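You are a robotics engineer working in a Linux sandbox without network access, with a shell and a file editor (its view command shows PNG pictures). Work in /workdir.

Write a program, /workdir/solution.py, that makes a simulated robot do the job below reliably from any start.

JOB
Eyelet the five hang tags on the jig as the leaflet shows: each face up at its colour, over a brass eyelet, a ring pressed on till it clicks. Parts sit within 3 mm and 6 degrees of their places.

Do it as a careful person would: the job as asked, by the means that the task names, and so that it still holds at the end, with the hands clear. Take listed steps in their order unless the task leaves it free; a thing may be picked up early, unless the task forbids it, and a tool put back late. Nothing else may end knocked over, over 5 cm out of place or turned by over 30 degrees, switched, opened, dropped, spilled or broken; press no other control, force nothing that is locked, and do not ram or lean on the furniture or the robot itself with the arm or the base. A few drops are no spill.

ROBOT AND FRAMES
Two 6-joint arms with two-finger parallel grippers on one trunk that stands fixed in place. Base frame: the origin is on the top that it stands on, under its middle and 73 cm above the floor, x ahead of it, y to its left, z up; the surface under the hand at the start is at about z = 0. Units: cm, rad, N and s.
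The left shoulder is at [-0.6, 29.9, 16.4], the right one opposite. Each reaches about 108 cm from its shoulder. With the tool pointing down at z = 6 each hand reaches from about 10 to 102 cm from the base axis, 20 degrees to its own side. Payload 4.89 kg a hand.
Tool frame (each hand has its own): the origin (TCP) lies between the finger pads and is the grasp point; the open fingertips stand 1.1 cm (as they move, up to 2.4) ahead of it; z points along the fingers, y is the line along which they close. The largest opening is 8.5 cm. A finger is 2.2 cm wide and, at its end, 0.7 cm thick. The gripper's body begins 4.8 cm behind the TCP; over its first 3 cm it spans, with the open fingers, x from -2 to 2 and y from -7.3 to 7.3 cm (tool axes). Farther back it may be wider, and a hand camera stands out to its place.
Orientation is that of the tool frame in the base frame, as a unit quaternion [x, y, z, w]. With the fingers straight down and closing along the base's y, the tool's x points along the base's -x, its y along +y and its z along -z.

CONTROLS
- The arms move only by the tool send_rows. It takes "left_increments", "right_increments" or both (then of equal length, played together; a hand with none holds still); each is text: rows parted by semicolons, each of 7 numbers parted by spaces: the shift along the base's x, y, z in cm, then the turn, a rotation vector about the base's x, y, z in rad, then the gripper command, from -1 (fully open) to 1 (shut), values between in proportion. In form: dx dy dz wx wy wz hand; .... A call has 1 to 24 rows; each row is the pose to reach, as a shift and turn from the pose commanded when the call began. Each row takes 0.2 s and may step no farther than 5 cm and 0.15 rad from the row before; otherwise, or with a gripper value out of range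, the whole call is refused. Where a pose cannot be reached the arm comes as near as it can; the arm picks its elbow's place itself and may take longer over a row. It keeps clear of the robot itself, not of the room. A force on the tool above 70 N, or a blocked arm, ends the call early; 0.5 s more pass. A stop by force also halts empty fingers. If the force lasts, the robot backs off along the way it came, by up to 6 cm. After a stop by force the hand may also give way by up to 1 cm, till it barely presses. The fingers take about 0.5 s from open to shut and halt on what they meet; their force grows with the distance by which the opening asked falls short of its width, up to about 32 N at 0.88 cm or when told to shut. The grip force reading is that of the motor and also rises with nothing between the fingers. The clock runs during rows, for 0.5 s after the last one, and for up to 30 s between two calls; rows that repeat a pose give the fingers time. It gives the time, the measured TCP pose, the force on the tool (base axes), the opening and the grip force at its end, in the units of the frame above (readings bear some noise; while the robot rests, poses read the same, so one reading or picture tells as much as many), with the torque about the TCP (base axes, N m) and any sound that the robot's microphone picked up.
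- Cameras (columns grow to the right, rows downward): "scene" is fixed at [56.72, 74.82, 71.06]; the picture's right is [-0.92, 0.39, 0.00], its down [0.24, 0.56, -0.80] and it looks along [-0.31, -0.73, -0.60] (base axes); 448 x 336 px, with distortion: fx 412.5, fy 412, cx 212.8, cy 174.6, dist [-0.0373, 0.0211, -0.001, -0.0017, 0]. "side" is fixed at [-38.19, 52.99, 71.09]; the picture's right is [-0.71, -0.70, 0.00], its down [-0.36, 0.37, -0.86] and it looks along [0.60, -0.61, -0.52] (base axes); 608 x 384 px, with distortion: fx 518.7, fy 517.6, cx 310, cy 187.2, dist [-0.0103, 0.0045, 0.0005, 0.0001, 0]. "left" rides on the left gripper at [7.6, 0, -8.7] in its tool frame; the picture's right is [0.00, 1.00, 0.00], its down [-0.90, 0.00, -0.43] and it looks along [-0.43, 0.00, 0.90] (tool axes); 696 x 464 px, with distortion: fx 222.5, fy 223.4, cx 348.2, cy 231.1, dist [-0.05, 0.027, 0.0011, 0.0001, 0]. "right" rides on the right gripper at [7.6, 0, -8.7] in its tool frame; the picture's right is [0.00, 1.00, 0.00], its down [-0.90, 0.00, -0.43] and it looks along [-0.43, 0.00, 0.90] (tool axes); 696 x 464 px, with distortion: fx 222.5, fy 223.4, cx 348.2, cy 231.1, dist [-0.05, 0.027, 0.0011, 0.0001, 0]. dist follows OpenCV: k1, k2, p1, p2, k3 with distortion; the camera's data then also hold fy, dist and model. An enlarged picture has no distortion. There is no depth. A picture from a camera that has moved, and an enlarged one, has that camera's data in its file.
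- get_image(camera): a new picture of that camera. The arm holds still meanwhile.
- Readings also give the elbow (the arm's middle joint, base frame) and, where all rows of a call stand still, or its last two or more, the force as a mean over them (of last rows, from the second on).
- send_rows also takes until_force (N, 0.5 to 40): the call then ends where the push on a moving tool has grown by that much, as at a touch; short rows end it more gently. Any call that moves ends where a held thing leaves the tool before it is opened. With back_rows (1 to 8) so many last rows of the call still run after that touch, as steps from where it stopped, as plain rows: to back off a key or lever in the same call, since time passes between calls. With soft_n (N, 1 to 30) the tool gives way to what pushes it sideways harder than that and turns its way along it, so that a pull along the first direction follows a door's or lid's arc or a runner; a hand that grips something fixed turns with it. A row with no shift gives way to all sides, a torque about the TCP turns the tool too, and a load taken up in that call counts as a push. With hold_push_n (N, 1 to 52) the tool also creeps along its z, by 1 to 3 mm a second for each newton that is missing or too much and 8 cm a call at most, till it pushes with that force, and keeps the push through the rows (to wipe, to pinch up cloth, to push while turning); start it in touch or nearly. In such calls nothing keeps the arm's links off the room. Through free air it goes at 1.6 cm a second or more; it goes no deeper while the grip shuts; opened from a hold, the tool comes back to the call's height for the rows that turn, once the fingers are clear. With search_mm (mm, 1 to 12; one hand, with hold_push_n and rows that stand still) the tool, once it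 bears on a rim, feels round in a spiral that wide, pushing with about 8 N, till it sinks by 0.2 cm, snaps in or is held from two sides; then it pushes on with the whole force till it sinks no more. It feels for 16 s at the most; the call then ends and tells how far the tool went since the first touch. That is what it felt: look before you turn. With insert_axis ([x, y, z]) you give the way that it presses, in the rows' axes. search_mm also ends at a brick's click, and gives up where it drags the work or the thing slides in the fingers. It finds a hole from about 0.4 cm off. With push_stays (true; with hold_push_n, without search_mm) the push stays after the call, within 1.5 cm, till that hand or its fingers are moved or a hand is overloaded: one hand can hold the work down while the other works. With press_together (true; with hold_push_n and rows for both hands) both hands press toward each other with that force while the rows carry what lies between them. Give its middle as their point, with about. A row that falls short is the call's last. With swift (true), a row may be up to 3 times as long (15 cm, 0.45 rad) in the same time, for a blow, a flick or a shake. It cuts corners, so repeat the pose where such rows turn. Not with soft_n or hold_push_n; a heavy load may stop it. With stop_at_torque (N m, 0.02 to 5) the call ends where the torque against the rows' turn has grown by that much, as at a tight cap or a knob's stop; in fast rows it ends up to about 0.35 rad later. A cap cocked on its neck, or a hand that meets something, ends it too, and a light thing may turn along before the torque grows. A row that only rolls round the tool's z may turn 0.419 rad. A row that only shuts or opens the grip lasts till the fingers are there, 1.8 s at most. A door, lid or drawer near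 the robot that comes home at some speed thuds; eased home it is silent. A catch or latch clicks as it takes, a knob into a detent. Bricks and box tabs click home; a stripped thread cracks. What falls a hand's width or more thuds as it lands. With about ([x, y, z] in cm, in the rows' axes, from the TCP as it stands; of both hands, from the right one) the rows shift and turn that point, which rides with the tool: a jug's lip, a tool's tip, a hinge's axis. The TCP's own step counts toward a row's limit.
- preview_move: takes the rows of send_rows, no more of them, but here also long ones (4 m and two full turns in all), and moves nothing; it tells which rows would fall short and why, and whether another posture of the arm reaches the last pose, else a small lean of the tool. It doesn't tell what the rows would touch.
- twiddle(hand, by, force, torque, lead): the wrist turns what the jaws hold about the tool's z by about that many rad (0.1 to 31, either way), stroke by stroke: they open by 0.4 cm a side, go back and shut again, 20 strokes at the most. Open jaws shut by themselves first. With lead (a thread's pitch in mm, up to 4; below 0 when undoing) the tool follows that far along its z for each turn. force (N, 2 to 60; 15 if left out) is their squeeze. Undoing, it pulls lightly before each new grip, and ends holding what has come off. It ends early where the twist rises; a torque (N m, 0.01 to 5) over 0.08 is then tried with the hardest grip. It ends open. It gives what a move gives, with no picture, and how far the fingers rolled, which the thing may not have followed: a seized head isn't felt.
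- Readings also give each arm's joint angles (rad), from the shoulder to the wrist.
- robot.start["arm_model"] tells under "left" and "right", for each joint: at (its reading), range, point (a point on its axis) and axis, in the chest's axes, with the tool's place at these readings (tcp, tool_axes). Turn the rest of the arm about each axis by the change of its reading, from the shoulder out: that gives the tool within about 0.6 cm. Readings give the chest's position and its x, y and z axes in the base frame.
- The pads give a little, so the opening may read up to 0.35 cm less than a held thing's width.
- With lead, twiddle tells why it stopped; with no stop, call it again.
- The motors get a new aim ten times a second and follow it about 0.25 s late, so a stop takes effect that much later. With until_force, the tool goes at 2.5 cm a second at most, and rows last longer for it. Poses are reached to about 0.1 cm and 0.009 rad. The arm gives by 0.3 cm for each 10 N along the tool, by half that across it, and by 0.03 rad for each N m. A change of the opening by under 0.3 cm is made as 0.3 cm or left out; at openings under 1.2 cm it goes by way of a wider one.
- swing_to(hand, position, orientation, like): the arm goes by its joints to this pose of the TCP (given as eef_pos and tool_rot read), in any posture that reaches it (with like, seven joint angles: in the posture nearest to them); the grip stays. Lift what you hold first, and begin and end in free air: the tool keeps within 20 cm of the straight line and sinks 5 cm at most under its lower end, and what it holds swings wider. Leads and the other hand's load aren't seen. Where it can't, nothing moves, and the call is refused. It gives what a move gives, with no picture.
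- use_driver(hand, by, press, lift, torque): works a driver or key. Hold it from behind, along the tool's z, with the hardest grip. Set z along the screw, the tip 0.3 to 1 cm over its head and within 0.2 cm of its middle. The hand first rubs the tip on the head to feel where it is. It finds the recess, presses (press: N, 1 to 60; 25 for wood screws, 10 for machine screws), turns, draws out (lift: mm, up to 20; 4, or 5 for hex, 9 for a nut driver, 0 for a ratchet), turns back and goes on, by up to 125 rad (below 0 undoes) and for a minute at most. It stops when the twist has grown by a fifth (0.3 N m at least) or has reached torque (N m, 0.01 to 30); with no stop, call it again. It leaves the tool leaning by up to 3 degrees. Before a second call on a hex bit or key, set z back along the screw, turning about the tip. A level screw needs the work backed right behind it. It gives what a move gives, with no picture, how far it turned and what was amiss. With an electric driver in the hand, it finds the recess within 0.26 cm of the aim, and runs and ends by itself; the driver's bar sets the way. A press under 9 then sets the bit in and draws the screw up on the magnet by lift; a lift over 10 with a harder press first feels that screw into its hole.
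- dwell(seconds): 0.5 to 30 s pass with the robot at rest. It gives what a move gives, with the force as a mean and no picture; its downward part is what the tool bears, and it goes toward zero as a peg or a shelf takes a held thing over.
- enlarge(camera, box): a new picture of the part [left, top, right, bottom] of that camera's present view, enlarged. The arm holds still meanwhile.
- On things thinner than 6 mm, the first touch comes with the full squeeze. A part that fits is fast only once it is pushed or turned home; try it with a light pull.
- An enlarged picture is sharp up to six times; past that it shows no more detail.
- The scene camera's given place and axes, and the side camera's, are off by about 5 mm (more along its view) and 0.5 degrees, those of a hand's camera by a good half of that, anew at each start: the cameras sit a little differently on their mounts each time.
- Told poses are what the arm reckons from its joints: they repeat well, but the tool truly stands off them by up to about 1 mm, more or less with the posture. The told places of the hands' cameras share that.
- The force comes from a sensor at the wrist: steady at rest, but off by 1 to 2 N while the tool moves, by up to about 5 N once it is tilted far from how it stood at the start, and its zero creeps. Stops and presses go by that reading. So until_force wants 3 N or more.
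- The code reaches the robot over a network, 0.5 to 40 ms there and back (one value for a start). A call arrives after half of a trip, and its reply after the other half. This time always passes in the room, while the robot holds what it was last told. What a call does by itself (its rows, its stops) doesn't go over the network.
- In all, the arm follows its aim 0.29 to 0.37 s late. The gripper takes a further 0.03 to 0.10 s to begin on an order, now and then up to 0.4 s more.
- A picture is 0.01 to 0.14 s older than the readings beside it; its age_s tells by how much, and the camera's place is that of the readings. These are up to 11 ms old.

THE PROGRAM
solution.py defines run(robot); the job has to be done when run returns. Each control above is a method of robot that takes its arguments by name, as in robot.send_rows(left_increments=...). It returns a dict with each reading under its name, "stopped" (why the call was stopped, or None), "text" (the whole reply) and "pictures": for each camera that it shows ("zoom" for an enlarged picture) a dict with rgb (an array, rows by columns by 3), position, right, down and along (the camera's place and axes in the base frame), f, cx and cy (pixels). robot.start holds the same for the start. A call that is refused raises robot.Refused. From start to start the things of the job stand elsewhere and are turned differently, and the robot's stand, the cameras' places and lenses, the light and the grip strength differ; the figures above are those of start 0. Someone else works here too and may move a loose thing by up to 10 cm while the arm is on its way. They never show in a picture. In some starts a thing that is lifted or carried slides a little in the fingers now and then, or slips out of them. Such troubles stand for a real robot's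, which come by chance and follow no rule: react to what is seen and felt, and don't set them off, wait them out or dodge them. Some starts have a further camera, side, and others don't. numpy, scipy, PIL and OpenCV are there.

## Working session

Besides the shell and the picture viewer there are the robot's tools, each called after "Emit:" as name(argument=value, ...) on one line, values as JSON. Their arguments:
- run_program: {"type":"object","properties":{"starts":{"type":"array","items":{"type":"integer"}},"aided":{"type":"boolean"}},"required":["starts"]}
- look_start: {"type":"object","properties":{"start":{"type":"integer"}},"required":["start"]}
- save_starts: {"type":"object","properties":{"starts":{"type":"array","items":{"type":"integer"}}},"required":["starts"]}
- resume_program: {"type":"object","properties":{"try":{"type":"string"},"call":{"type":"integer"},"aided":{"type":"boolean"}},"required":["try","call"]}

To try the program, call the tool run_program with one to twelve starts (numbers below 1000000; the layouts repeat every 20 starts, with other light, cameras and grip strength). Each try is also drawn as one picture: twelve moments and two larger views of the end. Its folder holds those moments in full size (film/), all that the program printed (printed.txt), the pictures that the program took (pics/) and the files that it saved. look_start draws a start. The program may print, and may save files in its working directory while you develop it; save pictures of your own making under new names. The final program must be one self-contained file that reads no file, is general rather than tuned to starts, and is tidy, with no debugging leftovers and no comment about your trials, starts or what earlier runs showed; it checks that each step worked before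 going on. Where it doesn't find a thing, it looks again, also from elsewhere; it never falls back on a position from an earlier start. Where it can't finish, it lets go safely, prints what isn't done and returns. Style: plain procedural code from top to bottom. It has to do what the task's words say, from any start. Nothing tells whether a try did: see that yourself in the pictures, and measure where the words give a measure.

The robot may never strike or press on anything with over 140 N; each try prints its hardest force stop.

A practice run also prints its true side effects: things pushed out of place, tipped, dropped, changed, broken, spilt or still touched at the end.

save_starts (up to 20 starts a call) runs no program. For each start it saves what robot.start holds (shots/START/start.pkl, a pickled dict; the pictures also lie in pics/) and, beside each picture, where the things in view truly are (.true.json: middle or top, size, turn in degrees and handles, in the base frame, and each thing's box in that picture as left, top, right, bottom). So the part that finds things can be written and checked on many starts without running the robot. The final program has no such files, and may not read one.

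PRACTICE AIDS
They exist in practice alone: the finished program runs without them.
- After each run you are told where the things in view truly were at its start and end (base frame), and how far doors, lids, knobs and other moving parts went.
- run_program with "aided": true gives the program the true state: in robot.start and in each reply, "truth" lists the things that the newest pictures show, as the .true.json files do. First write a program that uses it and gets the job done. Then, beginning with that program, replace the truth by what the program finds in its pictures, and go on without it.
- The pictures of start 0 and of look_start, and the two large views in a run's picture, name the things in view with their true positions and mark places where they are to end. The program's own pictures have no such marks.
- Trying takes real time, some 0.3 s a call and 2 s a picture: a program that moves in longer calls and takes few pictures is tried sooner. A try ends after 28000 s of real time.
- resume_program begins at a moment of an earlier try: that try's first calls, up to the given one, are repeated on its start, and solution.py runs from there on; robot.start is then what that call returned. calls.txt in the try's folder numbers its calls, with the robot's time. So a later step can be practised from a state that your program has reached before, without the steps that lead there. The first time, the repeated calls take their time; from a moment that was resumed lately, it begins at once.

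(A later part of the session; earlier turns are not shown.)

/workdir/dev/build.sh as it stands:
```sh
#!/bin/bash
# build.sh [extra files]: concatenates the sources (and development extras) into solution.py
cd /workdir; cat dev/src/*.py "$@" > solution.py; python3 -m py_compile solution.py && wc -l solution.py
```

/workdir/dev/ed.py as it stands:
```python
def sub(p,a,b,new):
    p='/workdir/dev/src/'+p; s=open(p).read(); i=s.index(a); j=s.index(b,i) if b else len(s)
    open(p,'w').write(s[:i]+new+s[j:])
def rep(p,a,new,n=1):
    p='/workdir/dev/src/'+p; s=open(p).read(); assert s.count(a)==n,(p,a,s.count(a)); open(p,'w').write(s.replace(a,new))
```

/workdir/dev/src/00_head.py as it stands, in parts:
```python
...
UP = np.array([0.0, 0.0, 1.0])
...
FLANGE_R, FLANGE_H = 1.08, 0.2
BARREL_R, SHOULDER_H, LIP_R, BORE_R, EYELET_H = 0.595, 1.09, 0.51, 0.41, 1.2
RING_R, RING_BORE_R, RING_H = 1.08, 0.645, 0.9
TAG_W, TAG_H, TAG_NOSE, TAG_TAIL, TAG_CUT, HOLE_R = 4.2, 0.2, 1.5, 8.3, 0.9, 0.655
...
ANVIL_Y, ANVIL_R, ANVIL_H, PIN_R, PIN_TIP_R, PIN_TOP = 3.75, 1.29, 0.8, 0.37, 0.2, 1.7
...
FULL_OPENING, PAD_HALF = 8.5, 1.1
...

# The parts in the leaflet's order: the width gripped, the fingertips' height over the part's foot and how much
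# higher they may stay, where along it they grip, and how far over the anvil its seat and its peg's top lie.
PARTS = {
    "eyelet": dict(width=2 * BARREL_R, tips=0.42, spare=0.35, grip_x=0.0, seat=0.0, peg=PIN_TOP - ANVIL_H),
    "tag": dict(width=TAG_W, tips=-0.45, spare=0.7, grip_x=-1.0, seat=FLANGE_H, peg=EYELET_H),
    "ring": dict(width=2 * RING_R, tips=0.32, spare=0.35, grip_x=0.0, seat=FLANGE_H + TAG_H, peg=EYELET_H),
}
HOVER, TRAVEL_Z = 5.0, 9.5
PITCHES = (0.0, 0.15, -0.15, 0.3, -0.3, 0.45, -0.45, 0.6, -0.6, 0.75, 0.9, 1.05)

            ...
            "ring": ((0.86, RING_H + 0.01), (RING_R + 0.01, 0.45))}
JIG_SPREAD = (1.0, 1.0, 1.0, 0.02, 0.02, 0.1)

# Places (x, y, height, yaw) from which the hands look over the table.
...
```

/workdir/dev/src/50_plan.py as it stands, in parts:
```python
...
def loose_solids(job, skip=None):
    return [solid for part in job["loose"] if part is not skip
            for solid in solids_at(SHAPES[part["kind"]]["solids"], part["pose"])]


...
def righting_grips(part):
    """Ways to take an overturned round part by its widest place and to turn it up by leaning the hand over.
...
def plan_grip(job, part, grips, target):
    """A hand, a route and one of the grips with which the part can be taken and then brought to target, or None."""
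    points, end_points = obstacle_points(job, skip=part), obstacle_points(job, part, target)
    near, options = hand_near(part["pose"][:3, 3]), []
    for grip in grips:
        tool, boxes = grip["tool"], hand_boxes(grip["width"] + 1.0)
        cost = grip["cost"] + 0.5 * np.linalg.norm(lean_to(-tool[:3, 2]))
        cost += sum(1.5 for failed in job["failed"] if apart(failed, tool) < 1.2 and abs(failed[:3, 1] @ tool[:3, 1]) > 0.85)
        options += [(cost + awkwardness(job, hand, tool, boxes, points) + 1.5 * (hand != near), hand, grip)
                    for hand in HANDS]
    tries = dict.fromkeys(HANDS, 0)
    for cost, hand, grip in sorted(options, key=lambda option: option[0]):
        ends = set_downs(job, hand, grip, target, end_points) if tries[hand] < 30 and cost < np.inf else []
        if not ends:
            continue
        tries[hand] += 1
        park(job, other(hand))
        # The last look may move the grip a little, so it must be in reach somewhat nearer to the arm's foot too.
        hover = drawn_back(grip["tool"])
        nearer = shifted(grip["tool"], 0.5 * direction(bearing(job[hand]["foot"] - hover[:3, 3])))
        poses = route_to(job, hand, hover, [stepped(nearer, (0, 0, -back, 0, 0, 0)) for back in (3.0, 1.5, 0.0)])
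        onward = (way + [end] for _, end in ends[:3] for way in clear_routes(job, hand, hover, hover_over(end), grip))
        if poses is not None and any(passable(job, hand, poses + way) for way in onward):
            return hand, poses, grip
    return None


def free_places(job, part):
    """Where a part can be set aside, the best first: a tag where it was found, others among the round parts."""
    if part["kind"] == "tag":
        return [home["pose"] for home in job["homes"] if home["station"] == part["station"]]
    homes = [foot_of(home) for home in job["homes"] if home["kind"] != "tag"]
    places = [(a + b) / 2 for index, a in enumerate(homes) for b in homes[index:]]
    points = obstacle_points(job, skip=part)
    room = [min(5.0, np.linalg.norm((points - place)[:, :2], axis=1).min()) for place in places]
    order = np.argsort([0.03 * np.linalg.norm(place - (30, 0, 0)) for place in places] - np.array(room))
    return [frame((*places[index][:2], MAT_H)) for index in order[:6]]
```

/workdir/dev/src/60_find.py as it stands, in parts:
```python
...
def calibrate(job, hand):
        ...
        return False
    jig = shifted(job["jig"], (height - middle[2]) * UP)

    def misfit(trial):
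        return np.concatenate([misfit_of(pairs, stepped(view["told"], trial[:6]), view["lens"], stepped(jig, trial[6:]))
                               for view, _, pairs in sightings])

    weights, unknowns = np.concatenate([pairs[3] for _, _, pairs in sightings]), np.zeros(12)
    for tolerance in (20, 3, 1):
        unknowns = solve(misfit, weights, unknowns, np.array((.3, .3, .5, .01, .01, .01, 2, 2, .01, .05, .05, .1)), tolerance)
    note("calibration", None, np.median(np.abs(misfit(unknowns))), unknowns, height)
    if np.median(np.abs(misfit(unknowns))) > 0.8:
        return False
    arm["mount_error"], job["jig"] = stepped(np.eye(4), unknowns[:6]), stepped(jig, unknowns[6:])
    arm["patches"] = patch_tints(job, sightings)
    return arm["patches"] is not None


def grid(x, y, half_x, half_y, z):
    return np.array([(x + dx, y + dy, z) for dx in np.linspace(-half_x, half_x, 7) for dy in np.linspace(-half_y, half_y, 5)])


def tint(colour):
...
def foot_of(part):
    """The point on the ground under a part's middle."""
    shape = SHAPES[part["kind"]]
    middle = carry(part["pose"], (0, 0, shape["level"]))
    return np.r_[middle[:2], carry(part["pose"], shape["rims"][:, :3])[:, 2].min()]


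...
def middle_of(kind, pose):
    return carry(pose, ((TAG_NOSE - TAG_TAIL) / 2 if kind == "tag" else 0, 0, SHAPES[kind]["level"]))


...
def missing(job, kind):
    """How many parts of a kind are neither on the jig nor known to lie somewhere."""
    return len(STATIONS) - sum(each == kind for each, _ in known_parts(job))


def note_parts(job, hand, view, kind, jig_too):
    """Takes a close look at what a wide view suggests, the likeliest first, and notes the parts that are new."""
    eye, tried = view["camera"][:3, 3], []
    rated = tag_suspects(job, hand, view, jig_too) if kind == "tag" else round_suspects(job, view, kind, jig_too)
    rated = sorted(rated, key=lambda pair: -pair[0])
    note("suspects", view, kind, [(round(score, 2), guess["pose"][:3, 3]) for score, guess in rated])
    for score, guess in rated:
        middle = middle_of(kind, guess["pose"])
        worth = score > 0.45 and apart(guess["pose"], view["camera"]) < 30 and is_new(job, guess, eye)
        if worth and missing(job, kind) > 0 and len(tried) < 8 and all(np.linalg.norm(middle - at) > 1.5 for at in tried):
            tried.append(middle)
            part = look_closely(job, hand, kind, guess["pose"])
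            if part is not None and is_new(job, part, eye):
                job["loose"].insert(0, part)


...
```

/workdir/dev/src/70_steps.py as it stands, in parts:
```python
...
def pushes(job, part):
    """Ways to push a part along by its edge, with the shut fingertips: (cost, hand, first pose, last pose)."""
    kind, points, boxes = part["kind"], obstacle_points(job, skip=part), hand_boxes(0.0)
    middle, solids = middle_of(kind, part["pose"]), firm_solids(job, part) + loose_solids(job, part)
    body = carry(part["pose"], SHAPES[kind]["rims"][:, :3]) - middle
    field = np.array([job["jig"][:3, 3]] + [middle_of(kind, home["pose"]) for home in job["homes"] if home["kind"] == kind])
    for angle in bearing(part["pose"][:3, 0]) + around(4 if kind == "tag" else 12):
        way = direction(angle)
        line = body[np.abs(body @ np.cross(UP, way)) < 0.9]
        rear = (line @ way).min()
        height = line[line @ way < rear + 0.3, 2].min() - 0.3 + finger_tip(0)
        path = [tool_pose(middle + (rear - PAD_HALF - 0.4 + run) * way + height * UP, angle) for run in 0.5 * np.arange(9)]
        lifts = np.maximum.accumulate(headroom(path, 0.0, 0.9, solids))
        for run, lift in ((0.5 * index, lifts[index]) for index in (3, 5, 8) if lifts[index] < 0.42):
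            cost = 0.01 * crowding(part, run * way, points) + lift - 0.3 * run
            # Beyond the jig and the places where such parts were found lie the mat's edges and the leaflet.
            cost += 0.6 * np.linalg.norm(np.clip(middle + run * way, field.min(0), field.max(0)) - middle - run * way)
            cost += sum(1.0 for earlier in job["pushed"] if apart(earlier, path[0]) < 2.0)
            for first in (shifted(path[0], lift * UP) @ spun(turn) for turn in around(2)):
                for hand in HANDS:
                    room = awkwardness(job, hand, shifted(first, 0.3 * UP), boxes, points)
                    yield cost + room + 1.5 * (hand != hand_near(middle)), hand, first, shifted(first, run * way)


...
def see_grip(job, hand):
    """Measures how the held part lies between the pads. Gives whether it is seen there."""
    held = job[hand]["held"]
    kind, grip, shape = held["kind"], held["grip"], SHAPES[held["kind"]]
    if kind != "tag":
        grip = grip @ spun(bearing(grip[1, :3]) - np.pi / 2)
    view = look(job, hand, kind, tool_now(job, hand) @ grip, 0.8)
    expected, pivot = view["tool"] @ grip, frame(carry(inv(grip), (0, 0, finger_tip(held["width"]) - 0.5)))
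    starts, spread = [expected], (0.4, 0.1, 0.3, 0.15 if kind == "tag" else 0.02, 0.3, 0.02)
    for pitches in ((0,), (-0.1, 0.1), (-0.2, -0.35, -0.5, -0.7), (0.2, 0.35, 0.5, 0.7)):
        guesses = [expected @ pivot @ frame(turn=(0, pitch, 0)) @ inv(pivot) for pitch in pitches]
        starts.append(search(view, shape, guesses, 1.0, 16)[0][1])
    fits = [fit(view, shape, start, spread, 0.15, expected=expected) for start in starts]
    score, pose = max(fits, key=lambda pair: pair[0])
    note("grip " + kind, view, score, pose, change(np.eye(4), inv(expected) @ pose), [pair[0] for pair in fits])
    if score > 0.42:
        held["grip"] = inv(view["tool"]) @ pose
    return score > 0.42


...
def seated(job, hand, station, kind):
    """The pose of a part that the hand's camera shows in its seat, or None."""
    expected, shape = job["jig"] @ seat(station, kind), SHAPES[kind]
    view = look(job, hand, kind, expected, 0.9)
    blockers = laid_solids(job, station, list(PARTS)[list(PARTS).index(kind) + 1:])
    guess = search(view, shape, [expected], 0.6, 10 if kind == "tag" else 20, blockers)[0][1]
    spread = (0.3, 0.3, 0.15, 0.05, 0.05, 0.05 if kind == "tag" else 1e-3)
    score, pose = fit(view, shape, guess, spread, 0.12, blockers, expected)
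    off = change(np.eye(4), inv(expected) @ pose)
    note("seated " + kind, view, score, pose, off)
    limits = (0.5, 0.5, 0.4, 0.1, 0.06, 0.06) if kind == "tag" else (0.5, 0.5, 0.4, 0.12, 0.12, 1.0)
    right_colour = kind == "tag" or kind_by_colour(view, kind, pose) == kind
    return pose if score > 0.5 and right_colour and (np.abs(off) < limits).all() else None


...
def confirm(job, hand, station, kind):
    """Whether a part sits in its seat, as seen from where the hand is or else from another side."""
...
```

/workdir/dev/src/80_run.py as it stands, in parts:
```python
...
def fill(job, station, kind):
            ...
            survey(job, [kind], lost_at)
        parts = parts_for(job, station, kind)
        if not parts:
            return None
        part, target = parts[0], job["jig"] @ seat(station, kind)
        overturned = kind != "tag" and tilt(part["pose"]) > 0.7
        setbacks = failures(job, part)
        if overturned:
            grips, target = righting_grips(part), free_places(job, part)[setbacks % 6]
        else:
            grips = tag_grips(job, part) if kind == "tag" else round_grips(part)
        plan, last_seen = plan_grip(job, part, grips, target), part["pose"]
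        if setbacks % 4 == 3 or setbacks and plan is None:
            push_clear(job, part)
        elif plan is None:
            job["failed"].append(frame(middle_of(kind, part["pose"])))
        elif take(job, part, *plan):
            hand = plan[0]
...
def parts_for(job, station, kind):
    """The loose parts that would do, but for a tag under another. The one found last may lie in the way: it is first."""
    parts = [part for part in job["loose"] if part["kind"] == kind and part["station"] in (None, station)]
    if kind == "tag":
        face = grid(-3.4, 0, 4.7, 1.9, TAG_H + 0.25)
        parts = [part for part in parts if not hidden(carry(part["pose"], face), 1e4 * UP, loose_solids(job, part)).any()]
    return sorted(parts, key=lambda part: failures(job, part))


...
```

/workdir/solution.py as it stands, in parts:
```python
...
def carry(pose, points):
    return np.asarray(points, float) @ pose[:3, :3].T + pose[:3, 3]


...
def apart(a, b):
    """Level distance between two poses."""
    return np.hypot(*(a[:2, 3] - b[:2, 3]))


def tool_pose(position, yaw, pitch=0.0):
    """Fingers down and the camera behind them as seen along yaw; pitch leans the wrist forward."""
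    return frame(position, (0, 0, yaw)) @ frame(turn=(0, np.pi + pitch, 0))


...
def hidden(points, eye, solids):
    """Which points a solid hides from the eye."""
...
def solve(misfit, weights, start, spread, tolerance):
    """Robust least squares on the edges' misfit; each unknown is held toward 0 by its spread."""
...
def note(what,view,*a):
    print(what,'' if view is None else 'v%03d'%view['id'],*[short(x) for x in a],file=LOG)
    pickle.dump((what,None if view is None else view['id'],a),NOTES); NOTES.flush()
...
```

View /workdir/dev/m.png

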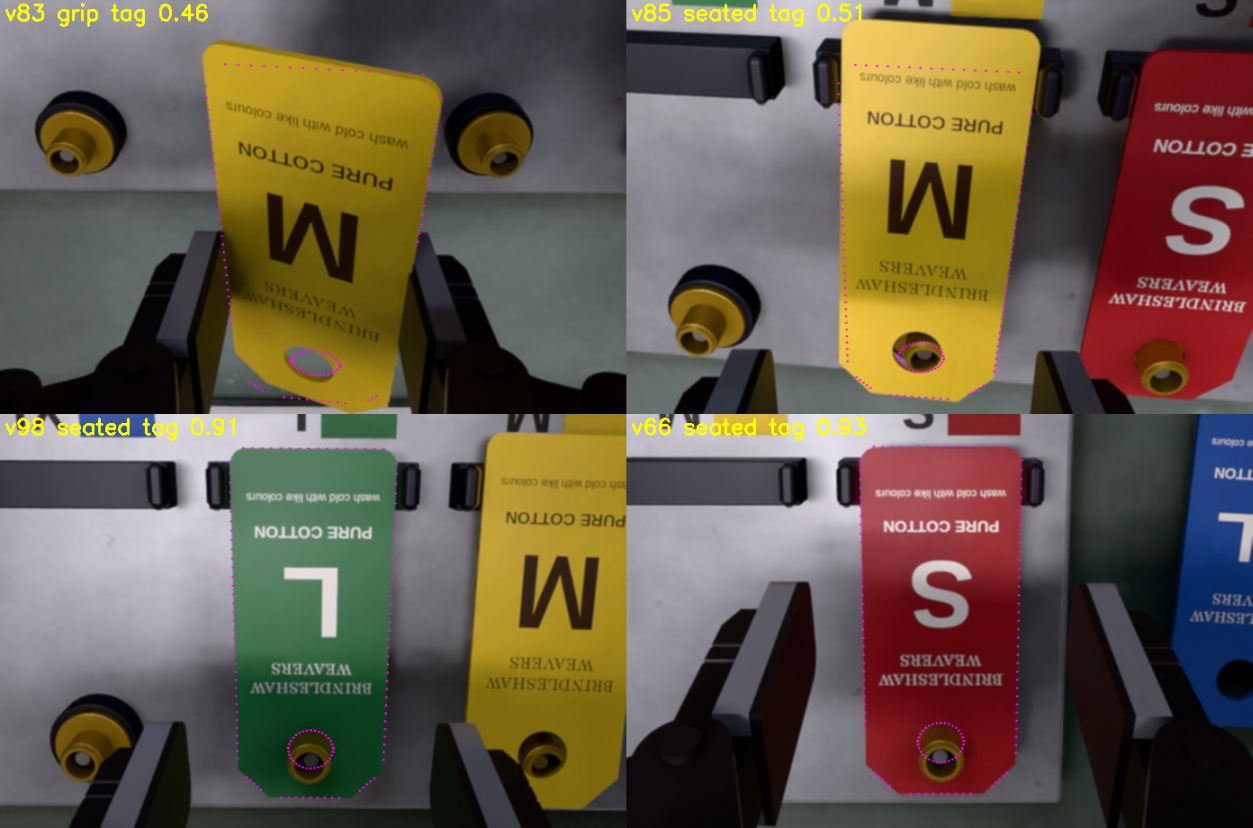

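```bash
cd /workdir; cat dev/ed.py; rm -rf dev/src_v3; cp -r dev/src dev/src_v3; awk 'length>120{print FILENAME":"FNR": "length}' dev/src/*.py; python3 -m pyflakes --version; python3 -m pylint --version 2>&1 | head -1; grep -n "note(" dev/src/*.py | cut -c1-150
```

```text
def sub(p,a,b,new):
    p='/workdir/dev/src/'+p; s=open(p).read(); i=s.index(a); j=s.index(b,i) if b else len(s)
    open(p,'w').write(s[:i]+new+s[j:])
def rep(p,a,new,n=1):
    p='/workdir/dev/src/'+p; s=open(p).read(); assert s.count(a)==n,(p,a,s.count(a)); open(p,'w').write(s.replace(a,new))
dev/src/50_plan.py:264: 125
dev/src/60_find.py:93: 126
dev/src/60_find.py:103: 126
dev/src/60_find.py:296: 122
dev/src/70_steps.py:65: 124
dev/src/70_steps.py:71: 123
dev/src/70_steps.py:88: 131
dev/src/80_run.py:49: 121
dev/src/80_run.py:53: 122
python3.13: No module named pylint
dev/src/60_find.py:30:    note("jig", view, score, pose, [pair[0] for pair in rated])
dev/src/60_find.py:50:        note("leaflet", view, score, pose)
dev/src/60_find.py:94:    note("calibration", None, np.median(np.abs(misfit(unknowns))), unknowns, height)
dev/src/60_find.py:152:    note("colour", None, kind, inside, inside[:2].mean() - inside[2])
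dev/src/60_find.py:167:    note(kind, view, score, pose)
dev/src/60_find.py:187:    note("tag", view, *best)
dev/src/60_find.py:292:    note("suspects", view, kind, [(round(score, 2), guess["pose"][:3, 3]) for score, guess in rated])
dev/src/60_find.py:313:                note("shifted", view, part["station"])
dev/src/70_steps.py:88:    note("pushes", None, [(option[0], option[1], option[2][:3, 3], option[3][:3, 3] - option[2][:3, 3]) for option in options[:
dev/src/70_steps.py:117:    note("grip " + kind, view, score, pose, change(np.eye(4), inv(expected) @ pose), [pair[0] for pair in fits])
dev/src/70_steps.py:168:    note("seat " + peg, view, score, pose, change(expected, pose))
dev/src/70_steps.py:202:    note("thread", None, kind, short, change(goal, tool_now(job, hand)))
dev/src/70_steps.py:206:        note("felt", None, kind, short, change(goal, tool_now(job, hand)))
dev/src/70_steps.py:222:    note("seated " + kind, view, score, pose, off)
dev/src/70_steps.py:322:        note("press", None, station, short, depth, job["reading"][hand + "_force"], job["clicks"] - clicks)
python3.13: No module named pyflakes
```

```bash
cd /workdir; python3 - <<'E'
exec(open('dev/ed.py').read())
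sub('00_head.py','# The parts in the leaflet','HOVER, TRAVEL_Z','''# The parts in the leaflet's order: the width gripped, the fingertips' height over the part's foot and how much
# higher they may stay, where along it they grip, how far over the anvil its seat and its peg's top lie,
# and the share of its edges that a picture has to confirm.
PARTS = {
    "eyelet": dict(width=2 * BARREL_R, tips=0.42, spare=0.35, grip_x=0.0, seat=0.0, peg=PIN_TOP - ANVIL_H, match=0.5),
    "tag": dict(width=TAG_W, tips=-0.45, spare=0.7, grip_x=-1.0, seat=FLANGE_H, peg=EYELET_H, match=0.66),
    "ring": dict(width=2 * RING_R, tips=0.32, spare=0.35, grip_x=0.0, seat=FLANGE_H + TAG_H, peg=EYELET_H, match=0.5),
}
''')
rep('70_steps.py','''    if score > 0.42:
        held["grip"] = inv(view["tool"]) @ pose
    return score > 0.42
''','''    # The pads' edges and shadows spoil the match somewhat.
    seen = score > PARTS[kind]["match"] - 0.08
    if seen:
        held["grip"] = inv(view["tool"]) @ pose
    return seen
''')
rep('70_steps.py','''    limits = (0.5, 0.5, 0.4, 0.1, 0.06, 0.06) if kind == "tag" else (0.5, 0.5, 0.4, 0.12, 0.12, 1.0)
''','''    limits = (0.35, 0.35, 0.3, 0.06, 0.04, 0.05) if kind == "tag" else (0.35, 0.35, 0.4, 0.12, 0.12, 1.0)
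''')
rep('70_steps.py','return pose if score > 0.5 and right_colour','return pose if score > PARTS[kind]["match"] and right_colour')
# long lines
rep('50_plan.py','''        cost += sum(1.5 for failed in job["failed"] if apart(failed, tool) < 1.2 and abs(failed[:3, 1] @ tool[:3, 1]) > 0.85)
''','''        cost += 1.5 * sum(apart(failed, tool) < 1.2 and abs(failed[:3, 1] @ tool[:3, 1]) > 0.85
                          for failed in job["failed"])
''')
rep('50_plan.py','''    homes = [foot_of(home) for home in job["homes"] if home["kind"] != "tag"]
''','''    homes = [foot_of(home) for home in job["homes"] if home["kind"] != "tag"] or [foot_of(part)]
''')
rep('60_find.py','''    for tolerance in (20, 3, 1):
        unknowns = solve(misfit, weights, unknowns, np.array((.3, .3, .5, .01, .01, .01, 2, 2, .01, .05, .05, .1)), tolerance)
''','''    for tolerance in (20, 3, 1):
        unknowns = solve(misfit, weights, unknowns, np.r_[MOUNT_SPREAD, FELT_JIG_SPREAD], tolerance)
''')
rep('00_head.py','''JIG_SPREAD = (1.0, 1.0, 1.0, 0.02, 0.02, 0.1)
''','''
# How far a fit may shift and turn the jig, the jig once its height is felt, and a camera on its mount.
JIG_SPREAD = (1.0, 1.0, 1.0, 0.02, 0.02, 0.1)
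FELT_JIG_SPREAD = (2.0, 2.0, 0.01, 0.05, 0.05, 0.1)
MOUNT_SPREAD = (0.3, 0.3, 0.5, 0.01, 0.01, 0.01)
''')
rep('60_find.py','''    return np.array([(x + dx, y + dy, z) for dx in np.linspace(-half_x, half_x, 7) for dy in np.linspace(-half_y, half_y, 5)])
''','''    return np.array([(x + dx, y + dy, z) for dx in np.linspace(-half_x, half_x, 7)
                     for dy in np.linspace(-half_y, half_y, 5)])
''')
rep('60_find.py','''        if worth and missing(job, kind) > 0 and len(tried) < 8 and all(np.linalg.norm(middle - at) > 1.5 for at in tried):
''','''        untried = len(tried) < 8 and all(np.linalg.norm(middle - at) > 1.5 for at in tried)
        if worth and untried and missing(job, kind) > 0:
''')
rep('70_steps.py','''    field = np.array([job["jig"][:3, 3]] + [middle_of(kind, home["pose"]) for home in job["homes"] if home["kind"] == kind])
''','''    homes = [middle_of(kind, home["pose"]) for home in job["homes"] if home["kind"] == kind]
    field = np.array([job["jig"][:3, 3]] + homes)
''')
rep('70_steps.py','''        path = [tool_pose(middle + (rear - PAD_HALF - 0.4 + run) * way + height * UP, angle) for run in 0.5 * np.arange(9)]
''','''        start = middle + (rear - PAD_HALF - 0.4) * way + height * UP
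        path = [tool_pose(start + run * way, angle) for run in 0.5 * np.arange(9)]
''')
rep('80_run.py','''            grips, target = righting_grips(part), free_places(job, part)[setbacks % 6]
''','''            places = free_places(job, part)
            grips, target = righting_grips(part), places[setbacks % len(places)]
''')
rep('80_run.py','''    """The loose parts that would do, but for a tag under another. The one found last may lie in the way: it is first."""
''','''    """The loose parts that would do, but for a tag under another. The one found last, maybe in the way, is first."""
''')
rep('80_run.py','''        face = grid(-3.4, 0, 4.7, 1.9, TAG_H + 0.25)
        parts = [part for part in parts if not hidden(carry(part["pose"], face), 1e4 * UP, loose_solids(job, part)).any()]
''','''        face = grid(-3.4, 0, 4.7, 1.9, TAG_H + 0.25)
        parts = [part for part in parts
                 if not hidden(carry(part["pose"], face), 1e4 * UP, loose_solids(job, part)).any()]
''')
E
cat > dev/final.sh <<'E'
#!/bin/bash
# final.sh: the program without development notes
cd /workdir; cat dev/src/*.py | grep -v '^ *note(' > solution.py; python3 -m py_compile solution.py && wc -l solution.py
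E
chmod +x dev/final.sh; dev/final.sh; awk 'length>120{print FNR": "length}' solution.py
cat > dev/unused.py <<'E'
import ast,collections
src=open('/workdir/solution.py').read(); t=ast.parse(src)
loads=collections.Counter(n.id for n in ast.walk(t) if isinstance(n,ast.Name) and isinstance(n.ctx,ast.Load))
top=set()
for n in t.body:
    if isinstance(n,ast.FunctionDef): top.add(n.name)
    elif isinstance(n,(ast.Import,ast.ImportFrom)): top|={a.asname or a.name for a in n.names}
    else: top|={m.id for m in ast.walk(n) if isinstance(m,ast.Name) and isinstance(m.ctx,ast.Store)}
print('unused top:',[x for x in top if not loads[x] and x!='run'])
import builtins
for f in t.body:
    if isinstance(f,ast.FunctionDef):
        st={m.id for m in ast.walk(f) if isinstance(m,ast.Name) and isinstance(m.ctx,ast.Store)}|{a.arg for a in ast.walk(f) if isinstance(a,ast.arg)}|{m.name for m in ast.walk(f) if isinstance(m,(ast.FunctionDef,ast.ExceptHandler)) and m is not f and m.name}
        ld={m.id for m in ast.walk(f) if isinstance(m,ast.Name) and isinstance(m.ctx,ast.Load)}
        if st-ld-{'_'}: print(f.name,'unused',st-ld-{'_'})
        if ld-st-top-set(dir(builtins)): print(f.name,'undefined',ld-st-top-set(dir(builtins)))
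        if st&top-{'run'}: print(f.name,'shadows',st&top)
E
python3 dev/unused.py
```

```text
1657 solution.py
unused top: ['linear_sum_assignment']
rectangle shadows {'x'}
jig_shape shadows {'x'}
to_pixels shadows {'x'}
obstacle_points shadows {'x'}
headroom shadows {'x'}
find_jig shadows {'x'}
grid shadows {'x'}
outlooks_round shadows {'x'}
survey shadows {'x'}
```

```bash
cd /workdir; sed -i '/linear_sum_assignment/d' dev/src/00_head.py; grep -n "linear_sum" dev/*.py | head -3; bash dev/build.sh dev/dbg.py
```

```text
1731 solution.py
```

Emit:
run_program(starts=[300,301,302,303,304,305,306,307,308,309])

```text
start 300: the program ran to its end; ended at 626 s after 474 calls; force stops 0; side effects: none; picture: runs/025_start300/film.png
truly, at the start (base frame, cm): eyelet jig middle [26.7, 0.7, 2.3], turned 41.0 degrees; brass eyelet middle [23.8, -18.6, 1.2], turned 43.0 degrees; red hang tag middle [23.8, 28.2, 1.6], turned -87.0 degrees; brass eyelet middle [16.3, -23.6, 1.2], turned 29.0 degrees; yellow hang tag middle [36.8, 21.0, 1.6], turned -92.0 degrees; brass eyelet middle [17.2, -36.1, 1.2], turned 40.0 degrees; green hang tag middle [23.8, 35.4, 1.6], turned -88.0 degrees; brass eyelet middle [26.3, -22.5, 1.2], turned -90.0 degrees; blue hang tag middle [23.8, 21.0, 1.6], turned -93.0 degrees; brass eyelet middle [26.6, -32.7, 1.2], turned -49.0 degrees; white hang tag middle [36.8, 28.2, 1.6], turned -89.0 degrees; black snap ring middle [29.9, -18.4, 1.1], turned 82.0 degrees; black snap ring middle [32.3, -28.0, 1.1], turned -90.0 degrees; black snap ring middle [32.7, -39.4, 1.1], turned -7.0 degrees; black snap ring middle [41.6, -21.8, 1.1], turned -16.0 degrees; black snap ring middle [42.2, -29.4, 1.1], turned -73.0 degrees
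truly, at the end (base frame, cm): eyelet jig middle [26.7, 0.7, 2.3], turned 41.0 degrees; brass eyelet middle [19.3, -0.6, 3.6], turned 85.0 degrees; red hang tag middle [16.7, -7.4, 3.3], turned 40.0 degrees; brass eyelet middle [14.5, -4.7, 3.6], turned 76.0 degrees; yellow hang tag middle [21.6, -3.1, 3.3], turned 41.0 degrees; brass eyelet middle [24.1, 3.6, 3.6], turned 84.0 degrees; green hang tag middle [26.3, 1.0, 3.3], turned 40.0 degrees; brass eyelet middle [33.9, 11.9, 3.6], turned -72.0 degrees; blue hang tag middle [31.3, 5.2, 3.3], turned 40.0 degrees; brass eyelet middle [29.0, 7.8, 3.6], turned 16.0 degrees; white hang tag middle [36.2, 9.3, 3.3], turned 41.0 degrees; black snap ring middle [19.3, -0.6, 3.9], turned 124.0 degrees; black snap ring middle [24.1, 3.6, 3.9], turned -26.0 degrees; black snap ring middle [14.5, -4.7, 3.9], turned 78.0 degrees; black snap ring middle [29.0, 7.8, 3.9], turned 25.0 degrees; black snap ring middle [33.9, 11.9, 3.9], turned -32.0 degrees

start 301: the program ran to its end; ended at 655 s after 493 calls; force stops 0; side effects: none; picture: runs/025_start301/film.png
truly, at the start (base frame, cm): eyelet jig middle [24.5, 0.5, 2.1], turned 8.0 degrees; brass eyelet middle [10.1, -21.6, 0.6], turned 69.0 degrees; red hang tag middle [23.8, 28.2, 1.6], turned -87.0 degrees; brass eyelet middle [0.1, -25.2, 0.6], turned -137.0 degrees; yellow hang tag middle [36.8, 21.0, 1.6], turned -92.0 degrees; brass eyelet middle [24.2, -34.6, 1.2], turned -7.0 degrees; green hang tag middle [23.8, 35.4, 1.6], turned -88.0 degrees; brass eyelet middle [26.3, -22.5, 1.2], turned -90.0 degrees; blue hang tag middle [23.8, 21.0, 1.6], turned -93.0 degrees; brass eyelet middle [27.0, -29.0, 1.2], turned 87.0 degrees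; white hang tag middle [36.8, 28.2, 1.6], turned -89.0 degrees; black snap ring middle [32.3, -22.5, 1.1], turned -90.0 degrees; black snap ring middle [32.3, -28.0, 1.1], turned -90.0 degrees; black snap ring middle [30.3, -35.4, 1.1], turned 73.0 degrees; black snap ring middle [39.9, -20.7, 1.1], turned -166.0 degrees; black snap ring middle [39.9, -31.5, 1.1], turned -87.0 degrees
truly, at the end (base frame, cm): eyelet jig middle [24.5, 0.5, 2.1], turned 8.0 degrees; brass eyelet middle [17.7, 3.4, 3.4], turned 75.0 degrees; red hang tag middle [11.7, -0.9, 3.1], turned 8.0 degrees; brass eyelet middle [11.3, 2.5, 3.4], turned -172.0 degrees; yellow hang tag middle [18.1, 0.0, 3.1], turned 8.0 degrees; brass eyelet middle [24.0, 4.3, 3.5], turned 44.0 degrees; green hang tag middle [24.4, 1.0, 3.2], turned 7.0 degrees; brass eyelet middle [30.3, 5.2, 3.5], turned -58.0 degrees; blue hang tag middle [30.7, 1.8, 3.2], turned 8.0 degrees; brass eyelet middle [36.7, 6.1, 3.6], turned 140.0 degrees; white hang tag middle [37.1, 2.8, 3.3], turned 7.0 degrees; black snap ring middle [24.0, 4.3, 3.7], turned -59.0 degrees; black snap ring middle [17.7, 3.4, 3.7], turned -37.0 degrees; black snap ring middle [11.3, 2.5, 3.6], turned 171.0 degrees; black snap ring middle [30.3, 5.2, 3.8], turned -135.0 degrees; black snap ring middle [36.7, 6.1, 3.9], turned -33.0 degrees

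start 302: the program ran to its end; ended at 623 s after 466 calls; force stops 0; side effects: none; picture: runs/025_start302/film.png
truly, at the start (base frame, cm): eyelet jig middle [28.9, 6.9, 2.2], turned 144.0 degrees; brass eyelet middle [21.4, -18.3, 1.2], turned -18.0 degrees; red hang tag middle [28.8, 33.2, 1.6], turned -87.0 degrees; brass eyelet middle [15.9, -16.9, 0.6], turned -100.0 degrees; yellow hang tag middle [41.8, 26.0, 1.6], turned -92.0 degrees; brass eyelet middle [23.2, -32.3, 1.2], turned 44.0 degrees; green hang tag middle [28.8, 40.4, 1.6], turned -88.0 degrees; brass eyelet middle [27.4, -17.2, 1.2], turned -143.0 degrees; blue hang tag middle [28.8, 26.0, 1.6], turned -93.0 degrees; brass eyelet middle [31.3, -23.0, 1.2], turned -90.0 degrees; white hang tag middle [41.8, 33.2, 1.6], turned -89.0 degrees; black snap ring middle [34.9, -15.4, 1.1], turned 70.0 degrees; black snap ring middle [36.0, -22.8, 1.1], turned -90.0 degrees; black snap ring middle [33.4, -31.5, 1.1], turned 174.0 degrees; black snap ring middle [42.6, -16.1, 1.1], turned 171.0 degrees; black snap ring middle [43.6, -26.2, 1.1], turned 14.0 degrees
truly, at the end (base frame, cm): eyelet jig middle [28.9, 6.9, 2.2], turned 144.0 degrees; brass eyelet middle [31.9, 0.1, 3.6], turned 14.0 degrees; red hang tag middle [39.0, -1.0, 3.3], turned 144.0 degrees; brass eyelet middle [37.0, -3.7, 3.6], turned -115.0 degrees; yellow hang tag middle [33.8, 2.8, 3.3], turned 144.0 degrees; brass eyelet middle [16.4, 11.5, 3.4], turned 120.0 degrees; green hang tag middle [28.6, 6.6, 3.2], turned 144.0 degrees; brass eyelet middle [26.7, 3.9, 3.5], turned -110.0 degrees; blue hang tag middle [23.5, 10.4, 3.1], turned 144.0 degrees; brass eyelet middle [21.5, 7.7,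 3.4], turned -59.0 degrees; white hang tag middle [18.4, 14.1, 3.1], turned 144.0 degrees; black snap ring middle [26.7, 3.9, 3.7], turned 101.0 degrees; black snap ring middle [31.9, 0.1, 3.8], turned -37.0 degrees; black snap ring middle [37.0, -3.7, 3.9], turned -155.0 degrees; black snap ring middle [21.5, 7.7, 3.7], turned -159.0 degrees; black snap ring middle [16.4, 11.5, 3.6], turned 90.0 degrees

start 303: the program ran to its end; ended at 617 s after 465 calls; force stops 0; side effects: none; picture: runs/025_start303/film.png
truly, at the start (base frame, cm): eyelet jig middle [27.2, 4.5, 2.1], turned 146.0 degrees; brass eyelet middle [23.2, -17.4, 1.2], turned -20.0 degrees; red hang tag middle [28.8, 33.2, 1.6], turned -87.0 degrees; brass eyelet middle [15.0, -14.9, 0.6], turned 124.0 degrees; yellow hang tag middle [41.8, 26.0, 1.6], turned -92.0 degrees; brass eyelet middle [24.3, -30.2, 1.2], turned -99.0 degrees; green hang tag middle [28.8, 40.4, 1.6], turned -88.0 degrees; brass eyelet middle [31.3, -17.5, 1.2], turned -90.0 degrees; blue hang tag middle [28.8, 26.0, 1.6], turned -93.0 degrees; brass eyelet middle [29.2, -24.8, 1.2], turned 162.0 degrees; white hang tag middle [41.8, 33.2, 1.6], turned -89.0 degrees; black snap ring middle [37.3, -17.5, 1.1], turned -90.0 degrees; black snap ring middle [37.3, -23.0, 1.1], turned -90.0 degrees; black snap ring middle [36.2, -36.9, 0.8], turned 119.0 degrees; black snap ring middle [42.8, -17.5, 1.1], turned -90.0 degrees; black snap ring middle [43.2, -23.9, 1.1], turned -100.0 degrees
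truly, at the end (base frame, cm): eyelet jig middle [27.2, 4.5, 2.1], turned 146.0 degrees; brass eyelet middle [25.0, 1.4, 3.5], turned 13.0 degrees; red hang tag middle [37.5, -2.9, 3.3], turned 146.0 degrees; brass eyelet middle [35.7, -5.8, 3.6], turned 111.0 degrees; yellow hang tag middle [32.2, 0.6, 3.2], turned 145.0 degrees; brass eyelet middle [19.7, 5.0, 3.4], turned -59.0 degrees; green hang tag middle [26.9, 4.2, 3.2], turned 146.0 degrees; brass eyelet middle [30.3, -2.2, 3.5], turned -80.0 degrees; blue hang tag middle [21.6, 7.9, 3.1], turned 146.0 degrees; brass eyelet middle [14.5, 8.7, 3.3], turned -100.0 degrees; white hang tag middle [16.3, 11.5, 3.0], turned 146.0 degrees; black snap ring middle [30.3, -2.2, 3.8], turned -79.0 degrees; black snap ring middle [35.7, -5.8, 3.9], turned -57.0 degrees; black snap ring middle [25.0, 1.4, 3.7], turned -121.0 degrees; black snap ring middle [19.7, 5.0, 3.6], turned -56.0 degrees; black snap ring middle [14.5, 8.7, 3.6], turned -45.0 degrees

start 304: the program ran to its end; ended at 548 s after 450 calls; force stops 0; side effects: none; picture: runs/025_start304/film.png
truly, at the start (base frame, cm): eyelet jig middle [29.6, 9.0, 2.3], turned -90.0 degrees; brass eyelet middle [12.9, -8.3, 0.6], turned -155.0 degrees; red hang tag middle [28.8, 38.2, 1.6], turned -87.0 degrees; brass eyelet middle [20.3, -21.2, 1.0], turned 144.0 degrees; yellow hang tag middle [41.8, 31.0, 1.6], turned -92.0 degrees; brass eyelet middle [29.7, -27.4, 1.2], turned -95.0 degrees; green hang tag middle [28.8, 45.4, 1.6], turned -88.0 degrees; brass eyelet middle [31.3, -12.5, 1.2], turned -90.0 degrees; blue hang tag middle [28.8, 31.0, 1.6], turned -93.0 degrees; brass eyelet middle [31.3, -18.0, 1.2], turned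 -90.0 degrees; white hang tag middle [41.8, 38.2, 1.6], turned -89.0 degrees; black snap ring middle [37.3, -12.5, 1.1], turned -90.0 degrees; black snap ring middle [37.3, -18.0, 1.1], turned -90.0 degrees; black snap ring middle [35.4, -22.8, 1.1], turned -69.0 degrees; black snap ring middle [42.3, -5.1, 1.1], turned -124.0 degrees; black snap ring middle [45.2, -15.1, 1.1], turned 76.0 degrees
truly, at the end (base frame, cm): eyelet jig middle [29.6, 9.0, 2.3], turned -90.0 degrees; brass eyelet middle [33.4, 21.7, 3.6], turned -156.0 degrees; red hang tag middle [29.9, 21.7, 3.3], turned -90.0 degrees; brass eyelet middle [33.5, 15.4, 3.6], turned 148.0 degrees; yellow hang tag middle [30.0, 15.4, 3.3], turned -90.0 degrees; brass eyelet middle [33.4, -3.9, 3.6], turned -51.0 degrees; green hang tag middle [30.0, 9.1, 3.3], turned -90.0 degrees; brass eyelet middle [33.4, 9.0, 3.6], turned -68.0 degrees; blue hang tag middle [30.0, 2.6, 3.3], turned -91.0 degrees; brass eyelet middle [33.4, 2.6, 3.6], turned -68.0 degrees; white hang tag middle [30.0, -3.8, 3.3], turned -90.0 degrees; black snap ring middle [33.4, 9.0, 3.9], turned -67.0 degrees; black snap ring middle [33.5, 15.4, 3.9], turned -67.0 degrees; black snap ring middle [33.4, 21.7, 3.9], turned -47.0 degrees; black snap ring middle [33.4, -3.9, 3.9], turned -101.0 degrees; black snap ring middle [33.4, 2.6, 3.9], turned 98.0 degrees

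start 305: the program ran to its end; ended at 608 s after 464 calls; force stops 0; side effects: none; picture: runs/025_start305/film.png
truly, at the start (base frame, cm): eyelet jig middle [28.8, 8.2, 2.1], turned -179.0 degrees; brass eyelet middle [26.0, -9.9, 1.2], turned -111.0 degrees; red hang tag middle [28.8, 38.2, 1.6], turned -87.0 degrees; brass eyelet middle [25.8, -18.0, 1.2], turned -90.0 degrees; yellow hang tag middle [41.8, 31.0, 1.6], turned -92.0 degrees; brass eyelet middle [27.5, -25.2, 1.2], turned 145.0 degrees; green hang tag middle [28.8, 45.4, 1.6], turned -88.0 degrees; brass eyelet middle [31.3, -12.5, 1.2], turned -90.0 degrees; blue hang tag middle [28.8, 31.0, 1.6], turned -93.0 degrees; brass eyelet middle [30.8, -16.9, 1.2], turned 25.0 degrees; white hang tag middle [41.8, 38.2, 1.6], turned -89.0 degrees; black snap ring middle [36.7, -14.2, 1.1], turned -117.0 degrees; black snap ring middle [37.2, -19.6, 1.1], turned 22.0 degrees; black snap ring middle [37.3, -23.5, 1.1], turned -90.0 degrees; black snap ring middle [43.5, -5.7, 1.1], turned 97.0 degrees; black snap ring middle [47.9, -17.4, 1.1], turned 3.0 degrees
truly, at the end (base frame, cm): eyelet jig middle [28.8, 8.2, 2.1], turned -179.0 degrees; brass eyelet middle [35.2, 4.5, 3.5], turned -110.0 degrees; red hang tag middle [41.6, 8.2, 3.3], turned -179.0 degrees; brass eyelet middle [22.5, 4.3, 3.4], turned -64.0 degrees; yellow hang tag middle [35.2, 8.0, 3.2], turned -179.0 degrees; brass eyelet middle [16.0, 4.1, 3.4], turned -145.0 degrees; green hang tag middle [28.8, 7.8, 3.2], turned -180.0 degrees; brass eyelet middle [41.7, 4.7, 3.6], turned -67.0 degrees; blue hang tag middle [22.4, 7.7, 3.1], turned -179.0 degrees; brass eyelet middle [28.8, 4.4, 3.5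], turned 57.0 degrees; white hang tag middle [16.0, 7.5, 3.0], turned -179.0 degrees; black snap ring middle [28.8, 4.4, 3.7], turned -94.0 degrees; black snap ring middle [41.7, 4.7, 3.9], turned 18.0 degrees; black snap ring middle [35.2, 4.5, 3.8], turned -44.0 degrees; black snap ring middle [16.0, 4.1, 3.6], turned 143.0 degrees; black snap ring middle [22.4, 4.3, 3.7], turned 27.0 degrees

start 306: the program ran to its end; ended at 629 s after 473 calls; force stops 0; side effects: none; picture: runs/025_start306/film.png
truly, at the start (base frame, cm): eyelet jig middle [24.6, -1.0, 2.3], turned -90.0 degrees; brass eyelet middle [15.4, -22.5, 1.1], turned 86.0 degrees; red hang tag middle [23.8, 28.2, 1.6], turned -87.0 degrees; brass eyelet middle [3.7, -22.2, 0.6], turned 167.0 degrees; yellow hang tag middle [36.8, 21.0, 1.6], turned -92.0 degrees; brass eyelet middle [16.3, -34.6, 1.2], turned 119.0 degrees; green hang tag middle [23.8, 35.4, 1.6], turned -88.0 degrees; brass eyelet middle [26.3, -22.5, 1.2], turned -90.0 degrees; blue hang tag middle [23.8, 21.0, 1.6], turned -93.0 degrees; brass eyelet middle [26.3, -28.0, 1.2], turned -90.0 degrees; white hang tag middle [36.8, 28.2, 1.6], turned -89.0 degrees; black snap ring middle [32.3, -22.5, 1.1], turned -90.0 degrees; black snap ring middle [31.4, -28.8, 1.1], turned -73.0 degrees; black snap ring middle [31.8, -37.6, 1.1], turned -10.0 degrees; black snap ring middle [40.4, -20.5, 1.1], turned -123.0 degrees; black snap ring middle [38.1, -31.6, 1.1], turned 170.0 degrees
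truly, at the end (base frame, cm): eyelet jig middle [32.2, -0.6, 2.3], turned -86.0 degrees; brass eyelet middle [35.2, 12.5, 3.6], turned 68.0 degrees; red hang tag middle [31.9, 12.3, 3.3], turned -86.0 degrees; brass eyelet middle [36.1, -0.3, 3.6], turned 148.0 degrees; yellow hang tag middle [32.3, 5.9, 3.3], turned -86.0 degrees; brass eyelet middle [35.7, 6.1, 3.6], turned 165.0 degrees; green hang tag middle [32.7, -0.5, 3.3], turned -86.0 degrees; brass eyelet middle [36.5, -6.7, 3.6], turned -86.0 degrees; blue hang tag middle [33.1, -6.9, 3.3], turned -86.0 degrees; brass eyelet middle [36.9, -13.1, 3.6], turned -64.0 degrees; white hang tag middle [33.4, -13.3, 3.3], turned -86.0 degrees; black snap ring middle [36.1, -0.3, 3.9], turned -64.0 degrees; black snap ring middle [36.5, -6.7, 3.9], turned -47.0 degrees; black snap ring middle [35.2, 12.5, 3.9], turned 61.0 degrees; black snap ring middle [36.9, -13.1, 3.9], turned -120.0 degrees; black snap ring middle [35.7, 6.1, 3.9], turned -141.0 degrees

start 307: the program ran to its end; ended at 590 s after 470 calls; force stops 0; side effects: none; picture: runs/025_start307/film.png
truly, at the start (base frame, cm): eyelet jig middle [24.3, -8.4, 2.1], turned 174.0 degrees; brass eyelet middle [10.4, -19.5, 0.6], turned -89.0 degrees; red hang tag middle [23.8, 28.2, 1.6], turned -87.0 degrees; brass eyelet middle [8.8, -29.5, 0.6], turned 117.0 degrees; yellow hang tag middle [36.8, 21.0, 1.6], turned -92.0 degrees; brass eyelet middle [4.6, -29.6, 0.6], turned 92.0 degrees; green hang tag middle [23.8, 35.4, 1.6], turned -88.0 degrees; brass eyelet middle [26.3, -22.5, 1.2], turned -90.0 degrees; blue hang tag middle [23.8, 21.0, 1.6], turned -93.0 degrees; brass eyelet middle [26.3, -28.0,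 1.2], turned -90.0 degrees; white hang tag middle [36.8, 28.2, 1.6], turned -89.0 degrees; black snap ring middle [30.4, -22.5, 1.1], turned 150.0 degrees; black snap ring middle [31.0, -29.1, 1.1], turned 125.0 degrees; black snap ring middle [32.0, -35.9, 1.1], turned 91.0 degrees; black snap ring middle [40.7, -20.5, 1.1], turned 33.0 degrees; black snap ring middle [36.7, -27.0, 1.1], turned 86.0 degrees
truly, at the end (base frame, cm): eyelet jig middle [24.3, -8.4, 2.1], turned 174.0 degrees; brass eyelet middle [23.9, -12.2, 3.5], turned -95.0 degrees; red hang tag middle [37.0, -10.3, 3.3], turned 174.0 degrees; brass eyelet middle [30.3, -12.9, 3.5], turned 89.0 degrees; yellow hang tag middle [30.7, -9.6, 3.2], turned 174.0 degrees; brass eyelet middle [36.7, -13.6, 3.6], turned 39.0 degrees; green hang tag middle [24.3, -8.9, 3.2], turned 174.0 degrees; brass eyelet middle [11.2, -10.7, 3.4], turned -52.0 degrees; blue hang tag middle [18.0, -8.1, 3.1], turned 173.0 degrees; brass eyelet middle [17.6, -11.5, 3.4], turned -51.0 degrees; white hang tag middle [11.6, -7.4, 3.1], turned 174.0 degrees; black snap ring middle [23.9, -12.2, 3.7], turned 122.0 degrees; black snap ring middle [11.2, -10.7, 3.6], turned -174.0 degrees; black snap ring middle [30.3, -12.9, 3.8], turned 152.0 degrees; black snap ring middle [17.6, -11.5, 3.7], turned 49.0 degrees; black snap ring middle [36.7, -13.6, 3.9], turned 102.0 degrees

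start 308: the program ran to its end; ended at 588 s after 450 calls; force stops 0; side effects: none; picture: runs/025_start308/film.png
truly, at the start (base frame, cm): eyelet jig middle [24.6, -1.0, 2.3], turned -90.0 degrees; brass eyelet middle [16.0, -21.5, 1.2], turned -46.0 degrees; red hang tag middle [23.8, 28.2, 1.6], turned -87.0 degrees; brass eyelet middle [4.2, -20.6, 0.6], turned -17.0 degrees; yellow hang tag middle [36.8, 21.0, 1.6], turned -92.0 degrees; brass eyelet middle [14.8, -32.2, 0.9], turned -86.0 degrees; green hang tag middle [23.8, 35.4, 1.6], turned -88.0 degrees; brass eyelet middle [26.3, -22.5, 1.2], turned -90.0 degrees; blue hang tag middle [23.8, 21.0, 1.6], turned -93.0 degrees; brass eyelet middle [26.3, -28.0, 1.2], turned -90.0 degrees; white hang tag middle [36.8, 28.2, 1.6], turned -89.0 degrees; black snap ring middle [32.3, -22.5, 1.1], turned -90.0 degrees; black snap ring middle [32.3, -28.0, 1.1], turned -90.0 degrees; black snap ring middle [27.9, -36.8, 1.1], turned -28.0 degrees; black snap ring middle [41.4, -19.6, 1.1], turned -46.0 degrees; black snap ring middle [37.8, -30.3, 1.1], turned -76.0 degrees
truly, at the end (base frame, cm): eyelet jig middle [24.6, -1.0, 2.3], turned -90.0 degrees; brass eyelet middle [28.4, -1.0, 3.6], turned -24.0 degrees; red hang tag middle [25.0, 11.9, 3.3], turned -90.0 degrees; brass eyelet middle [28.4, 5.5, 3.6], turned -68.0 degrees; yellow hang tag middle [25.0, 5.4, 3.3], turned -90.0 degrees; brass eyelet middle [28.4, 11.9, 3.6], turned -86.0 degrees; green hang tag middle [25.0, -1.0, 3.3], turned -90.0 degrees; brass eyelet middle [28.4, -13.7, 3.6], turned -90.0 degrees; blue hang tag middle [25.0, -7.4, 3.3], turned -90.0 degrees; brass eyelet middle [28.4, -7.3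, 3.6], turned -46.0 degrees; white hang tag middle [25.0, -13.8, 3.3], turned -90.0 degrees; black snap ring middle [28.4, -1.0, 3.9], turned -67.0 degrees; black snap ring middle [28.4, -7.3, 3.9], turned -46.0 degrees; black snap ring middle [28.4, 11.9, 3.9], turned 40.0 degrees; black snap ring middle [28.4, -13.7, 3.9], turned -46.0 degrees; black snap ring middle [28.4, 5.5, 3.9], turned -31.0 degrees

start 309: the program ran to its end; ended at 599 s after 473 calls; force stops 0; side effects: none; picture: runs/025_start309/film.png
truly, at the start (base frame, cm): eyelet jig middle [27.3, -11.0, 2.1], turned -26.0 degrees; brass eyelet middle [25.7, -34.1, 1.2], turned -93.0 degrees; red hang tag middle [28.8, 18.2, 1.6], turned -87.0 degrees; brass eyelet middle [21.4, -38.5, 1.2], turned -98.0 degrees; yellow hang tag middle [41.8, 11.0, 1.6], turned -92.0 degrees; brass eyelet middle [22.7, -56.8, 0.6], turned -57.0 degrees; green hang tag middle [28.8, 25.4, 1.6], turned -88.0 degrees; brass eyelet middle [31.3, -32.5, 1.2], turned -90.0 degrees; blue hang tag middle [28.8, 11.0, 1.6], turned -93.0 degrees; brass eyelet middle [32.2, -41.1, 1.2], turned 65.0 degrees; white hang tag middle [41.8, 18.2, 1.6], turned -89.0 degrees; black snap ring middle [37.3, -32.5, 1.1], turned -90.0 degrees; black snap ring middle [37.3, -38.0, 1.1], turned -90.0 degrees; black snap ring middle [35.1, -46.6, 1.1], turned 89.0 degrees; black snap ring middle [41.5, -29.4, 1.1], turned -146.0 degrees; black snap ring middle [43.7, -36.8, 1.1], turned -163.0 degrees
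truly, at the end (base frame, cm): eyelet jig middle [27.3, -10.9, 2.1], turned -26.0 degrees; brass eyelet middle [40.5, -13.1, 3.6], turned -51.0 degrees; red hang tag middle [15.9, -4.8, 3.0], turned -26.0 degrees; brass eyelet middle [17.5, -1.8, 3.4], turned -35.0 degrees; yellow hang tag middle [21.7, -7.7, 3.1], turned -26.0 degrees; brass eyelet middle [28.9, -7.5, 3.5], turned 53.0 degrees; green hang tag middle [27.5, -10.5, 3.2], turned -26.0 degrees; brass eyelet middle [34.7, -10.3, 3.6], turned -26.0 degrees; blue hang tag middle [33.2, -13.3, 3.2], turned -26.0 degrees; brass eyelet middle [23.2, -4.6, 3.4], turned 128.0 degrees; white hang tag middle [39.0, -16.2, 3.3], turned -26.0 degrees; black snap ring middle [17.5, -1.8, 3.6], turned -27.0 degrees; black snap ring middle [28.9, -7.5, 3.8], turned -27.0 degrees; black snap ring middle [34.7, -10.3, 3.8], turned 175.0 degrees; black snap ring middle [23.2, -4.6, 3.7], turned -104.0 degrees; black snap ring middle [40.5, -13.1, 3.9], turned -122.0 degrees
```

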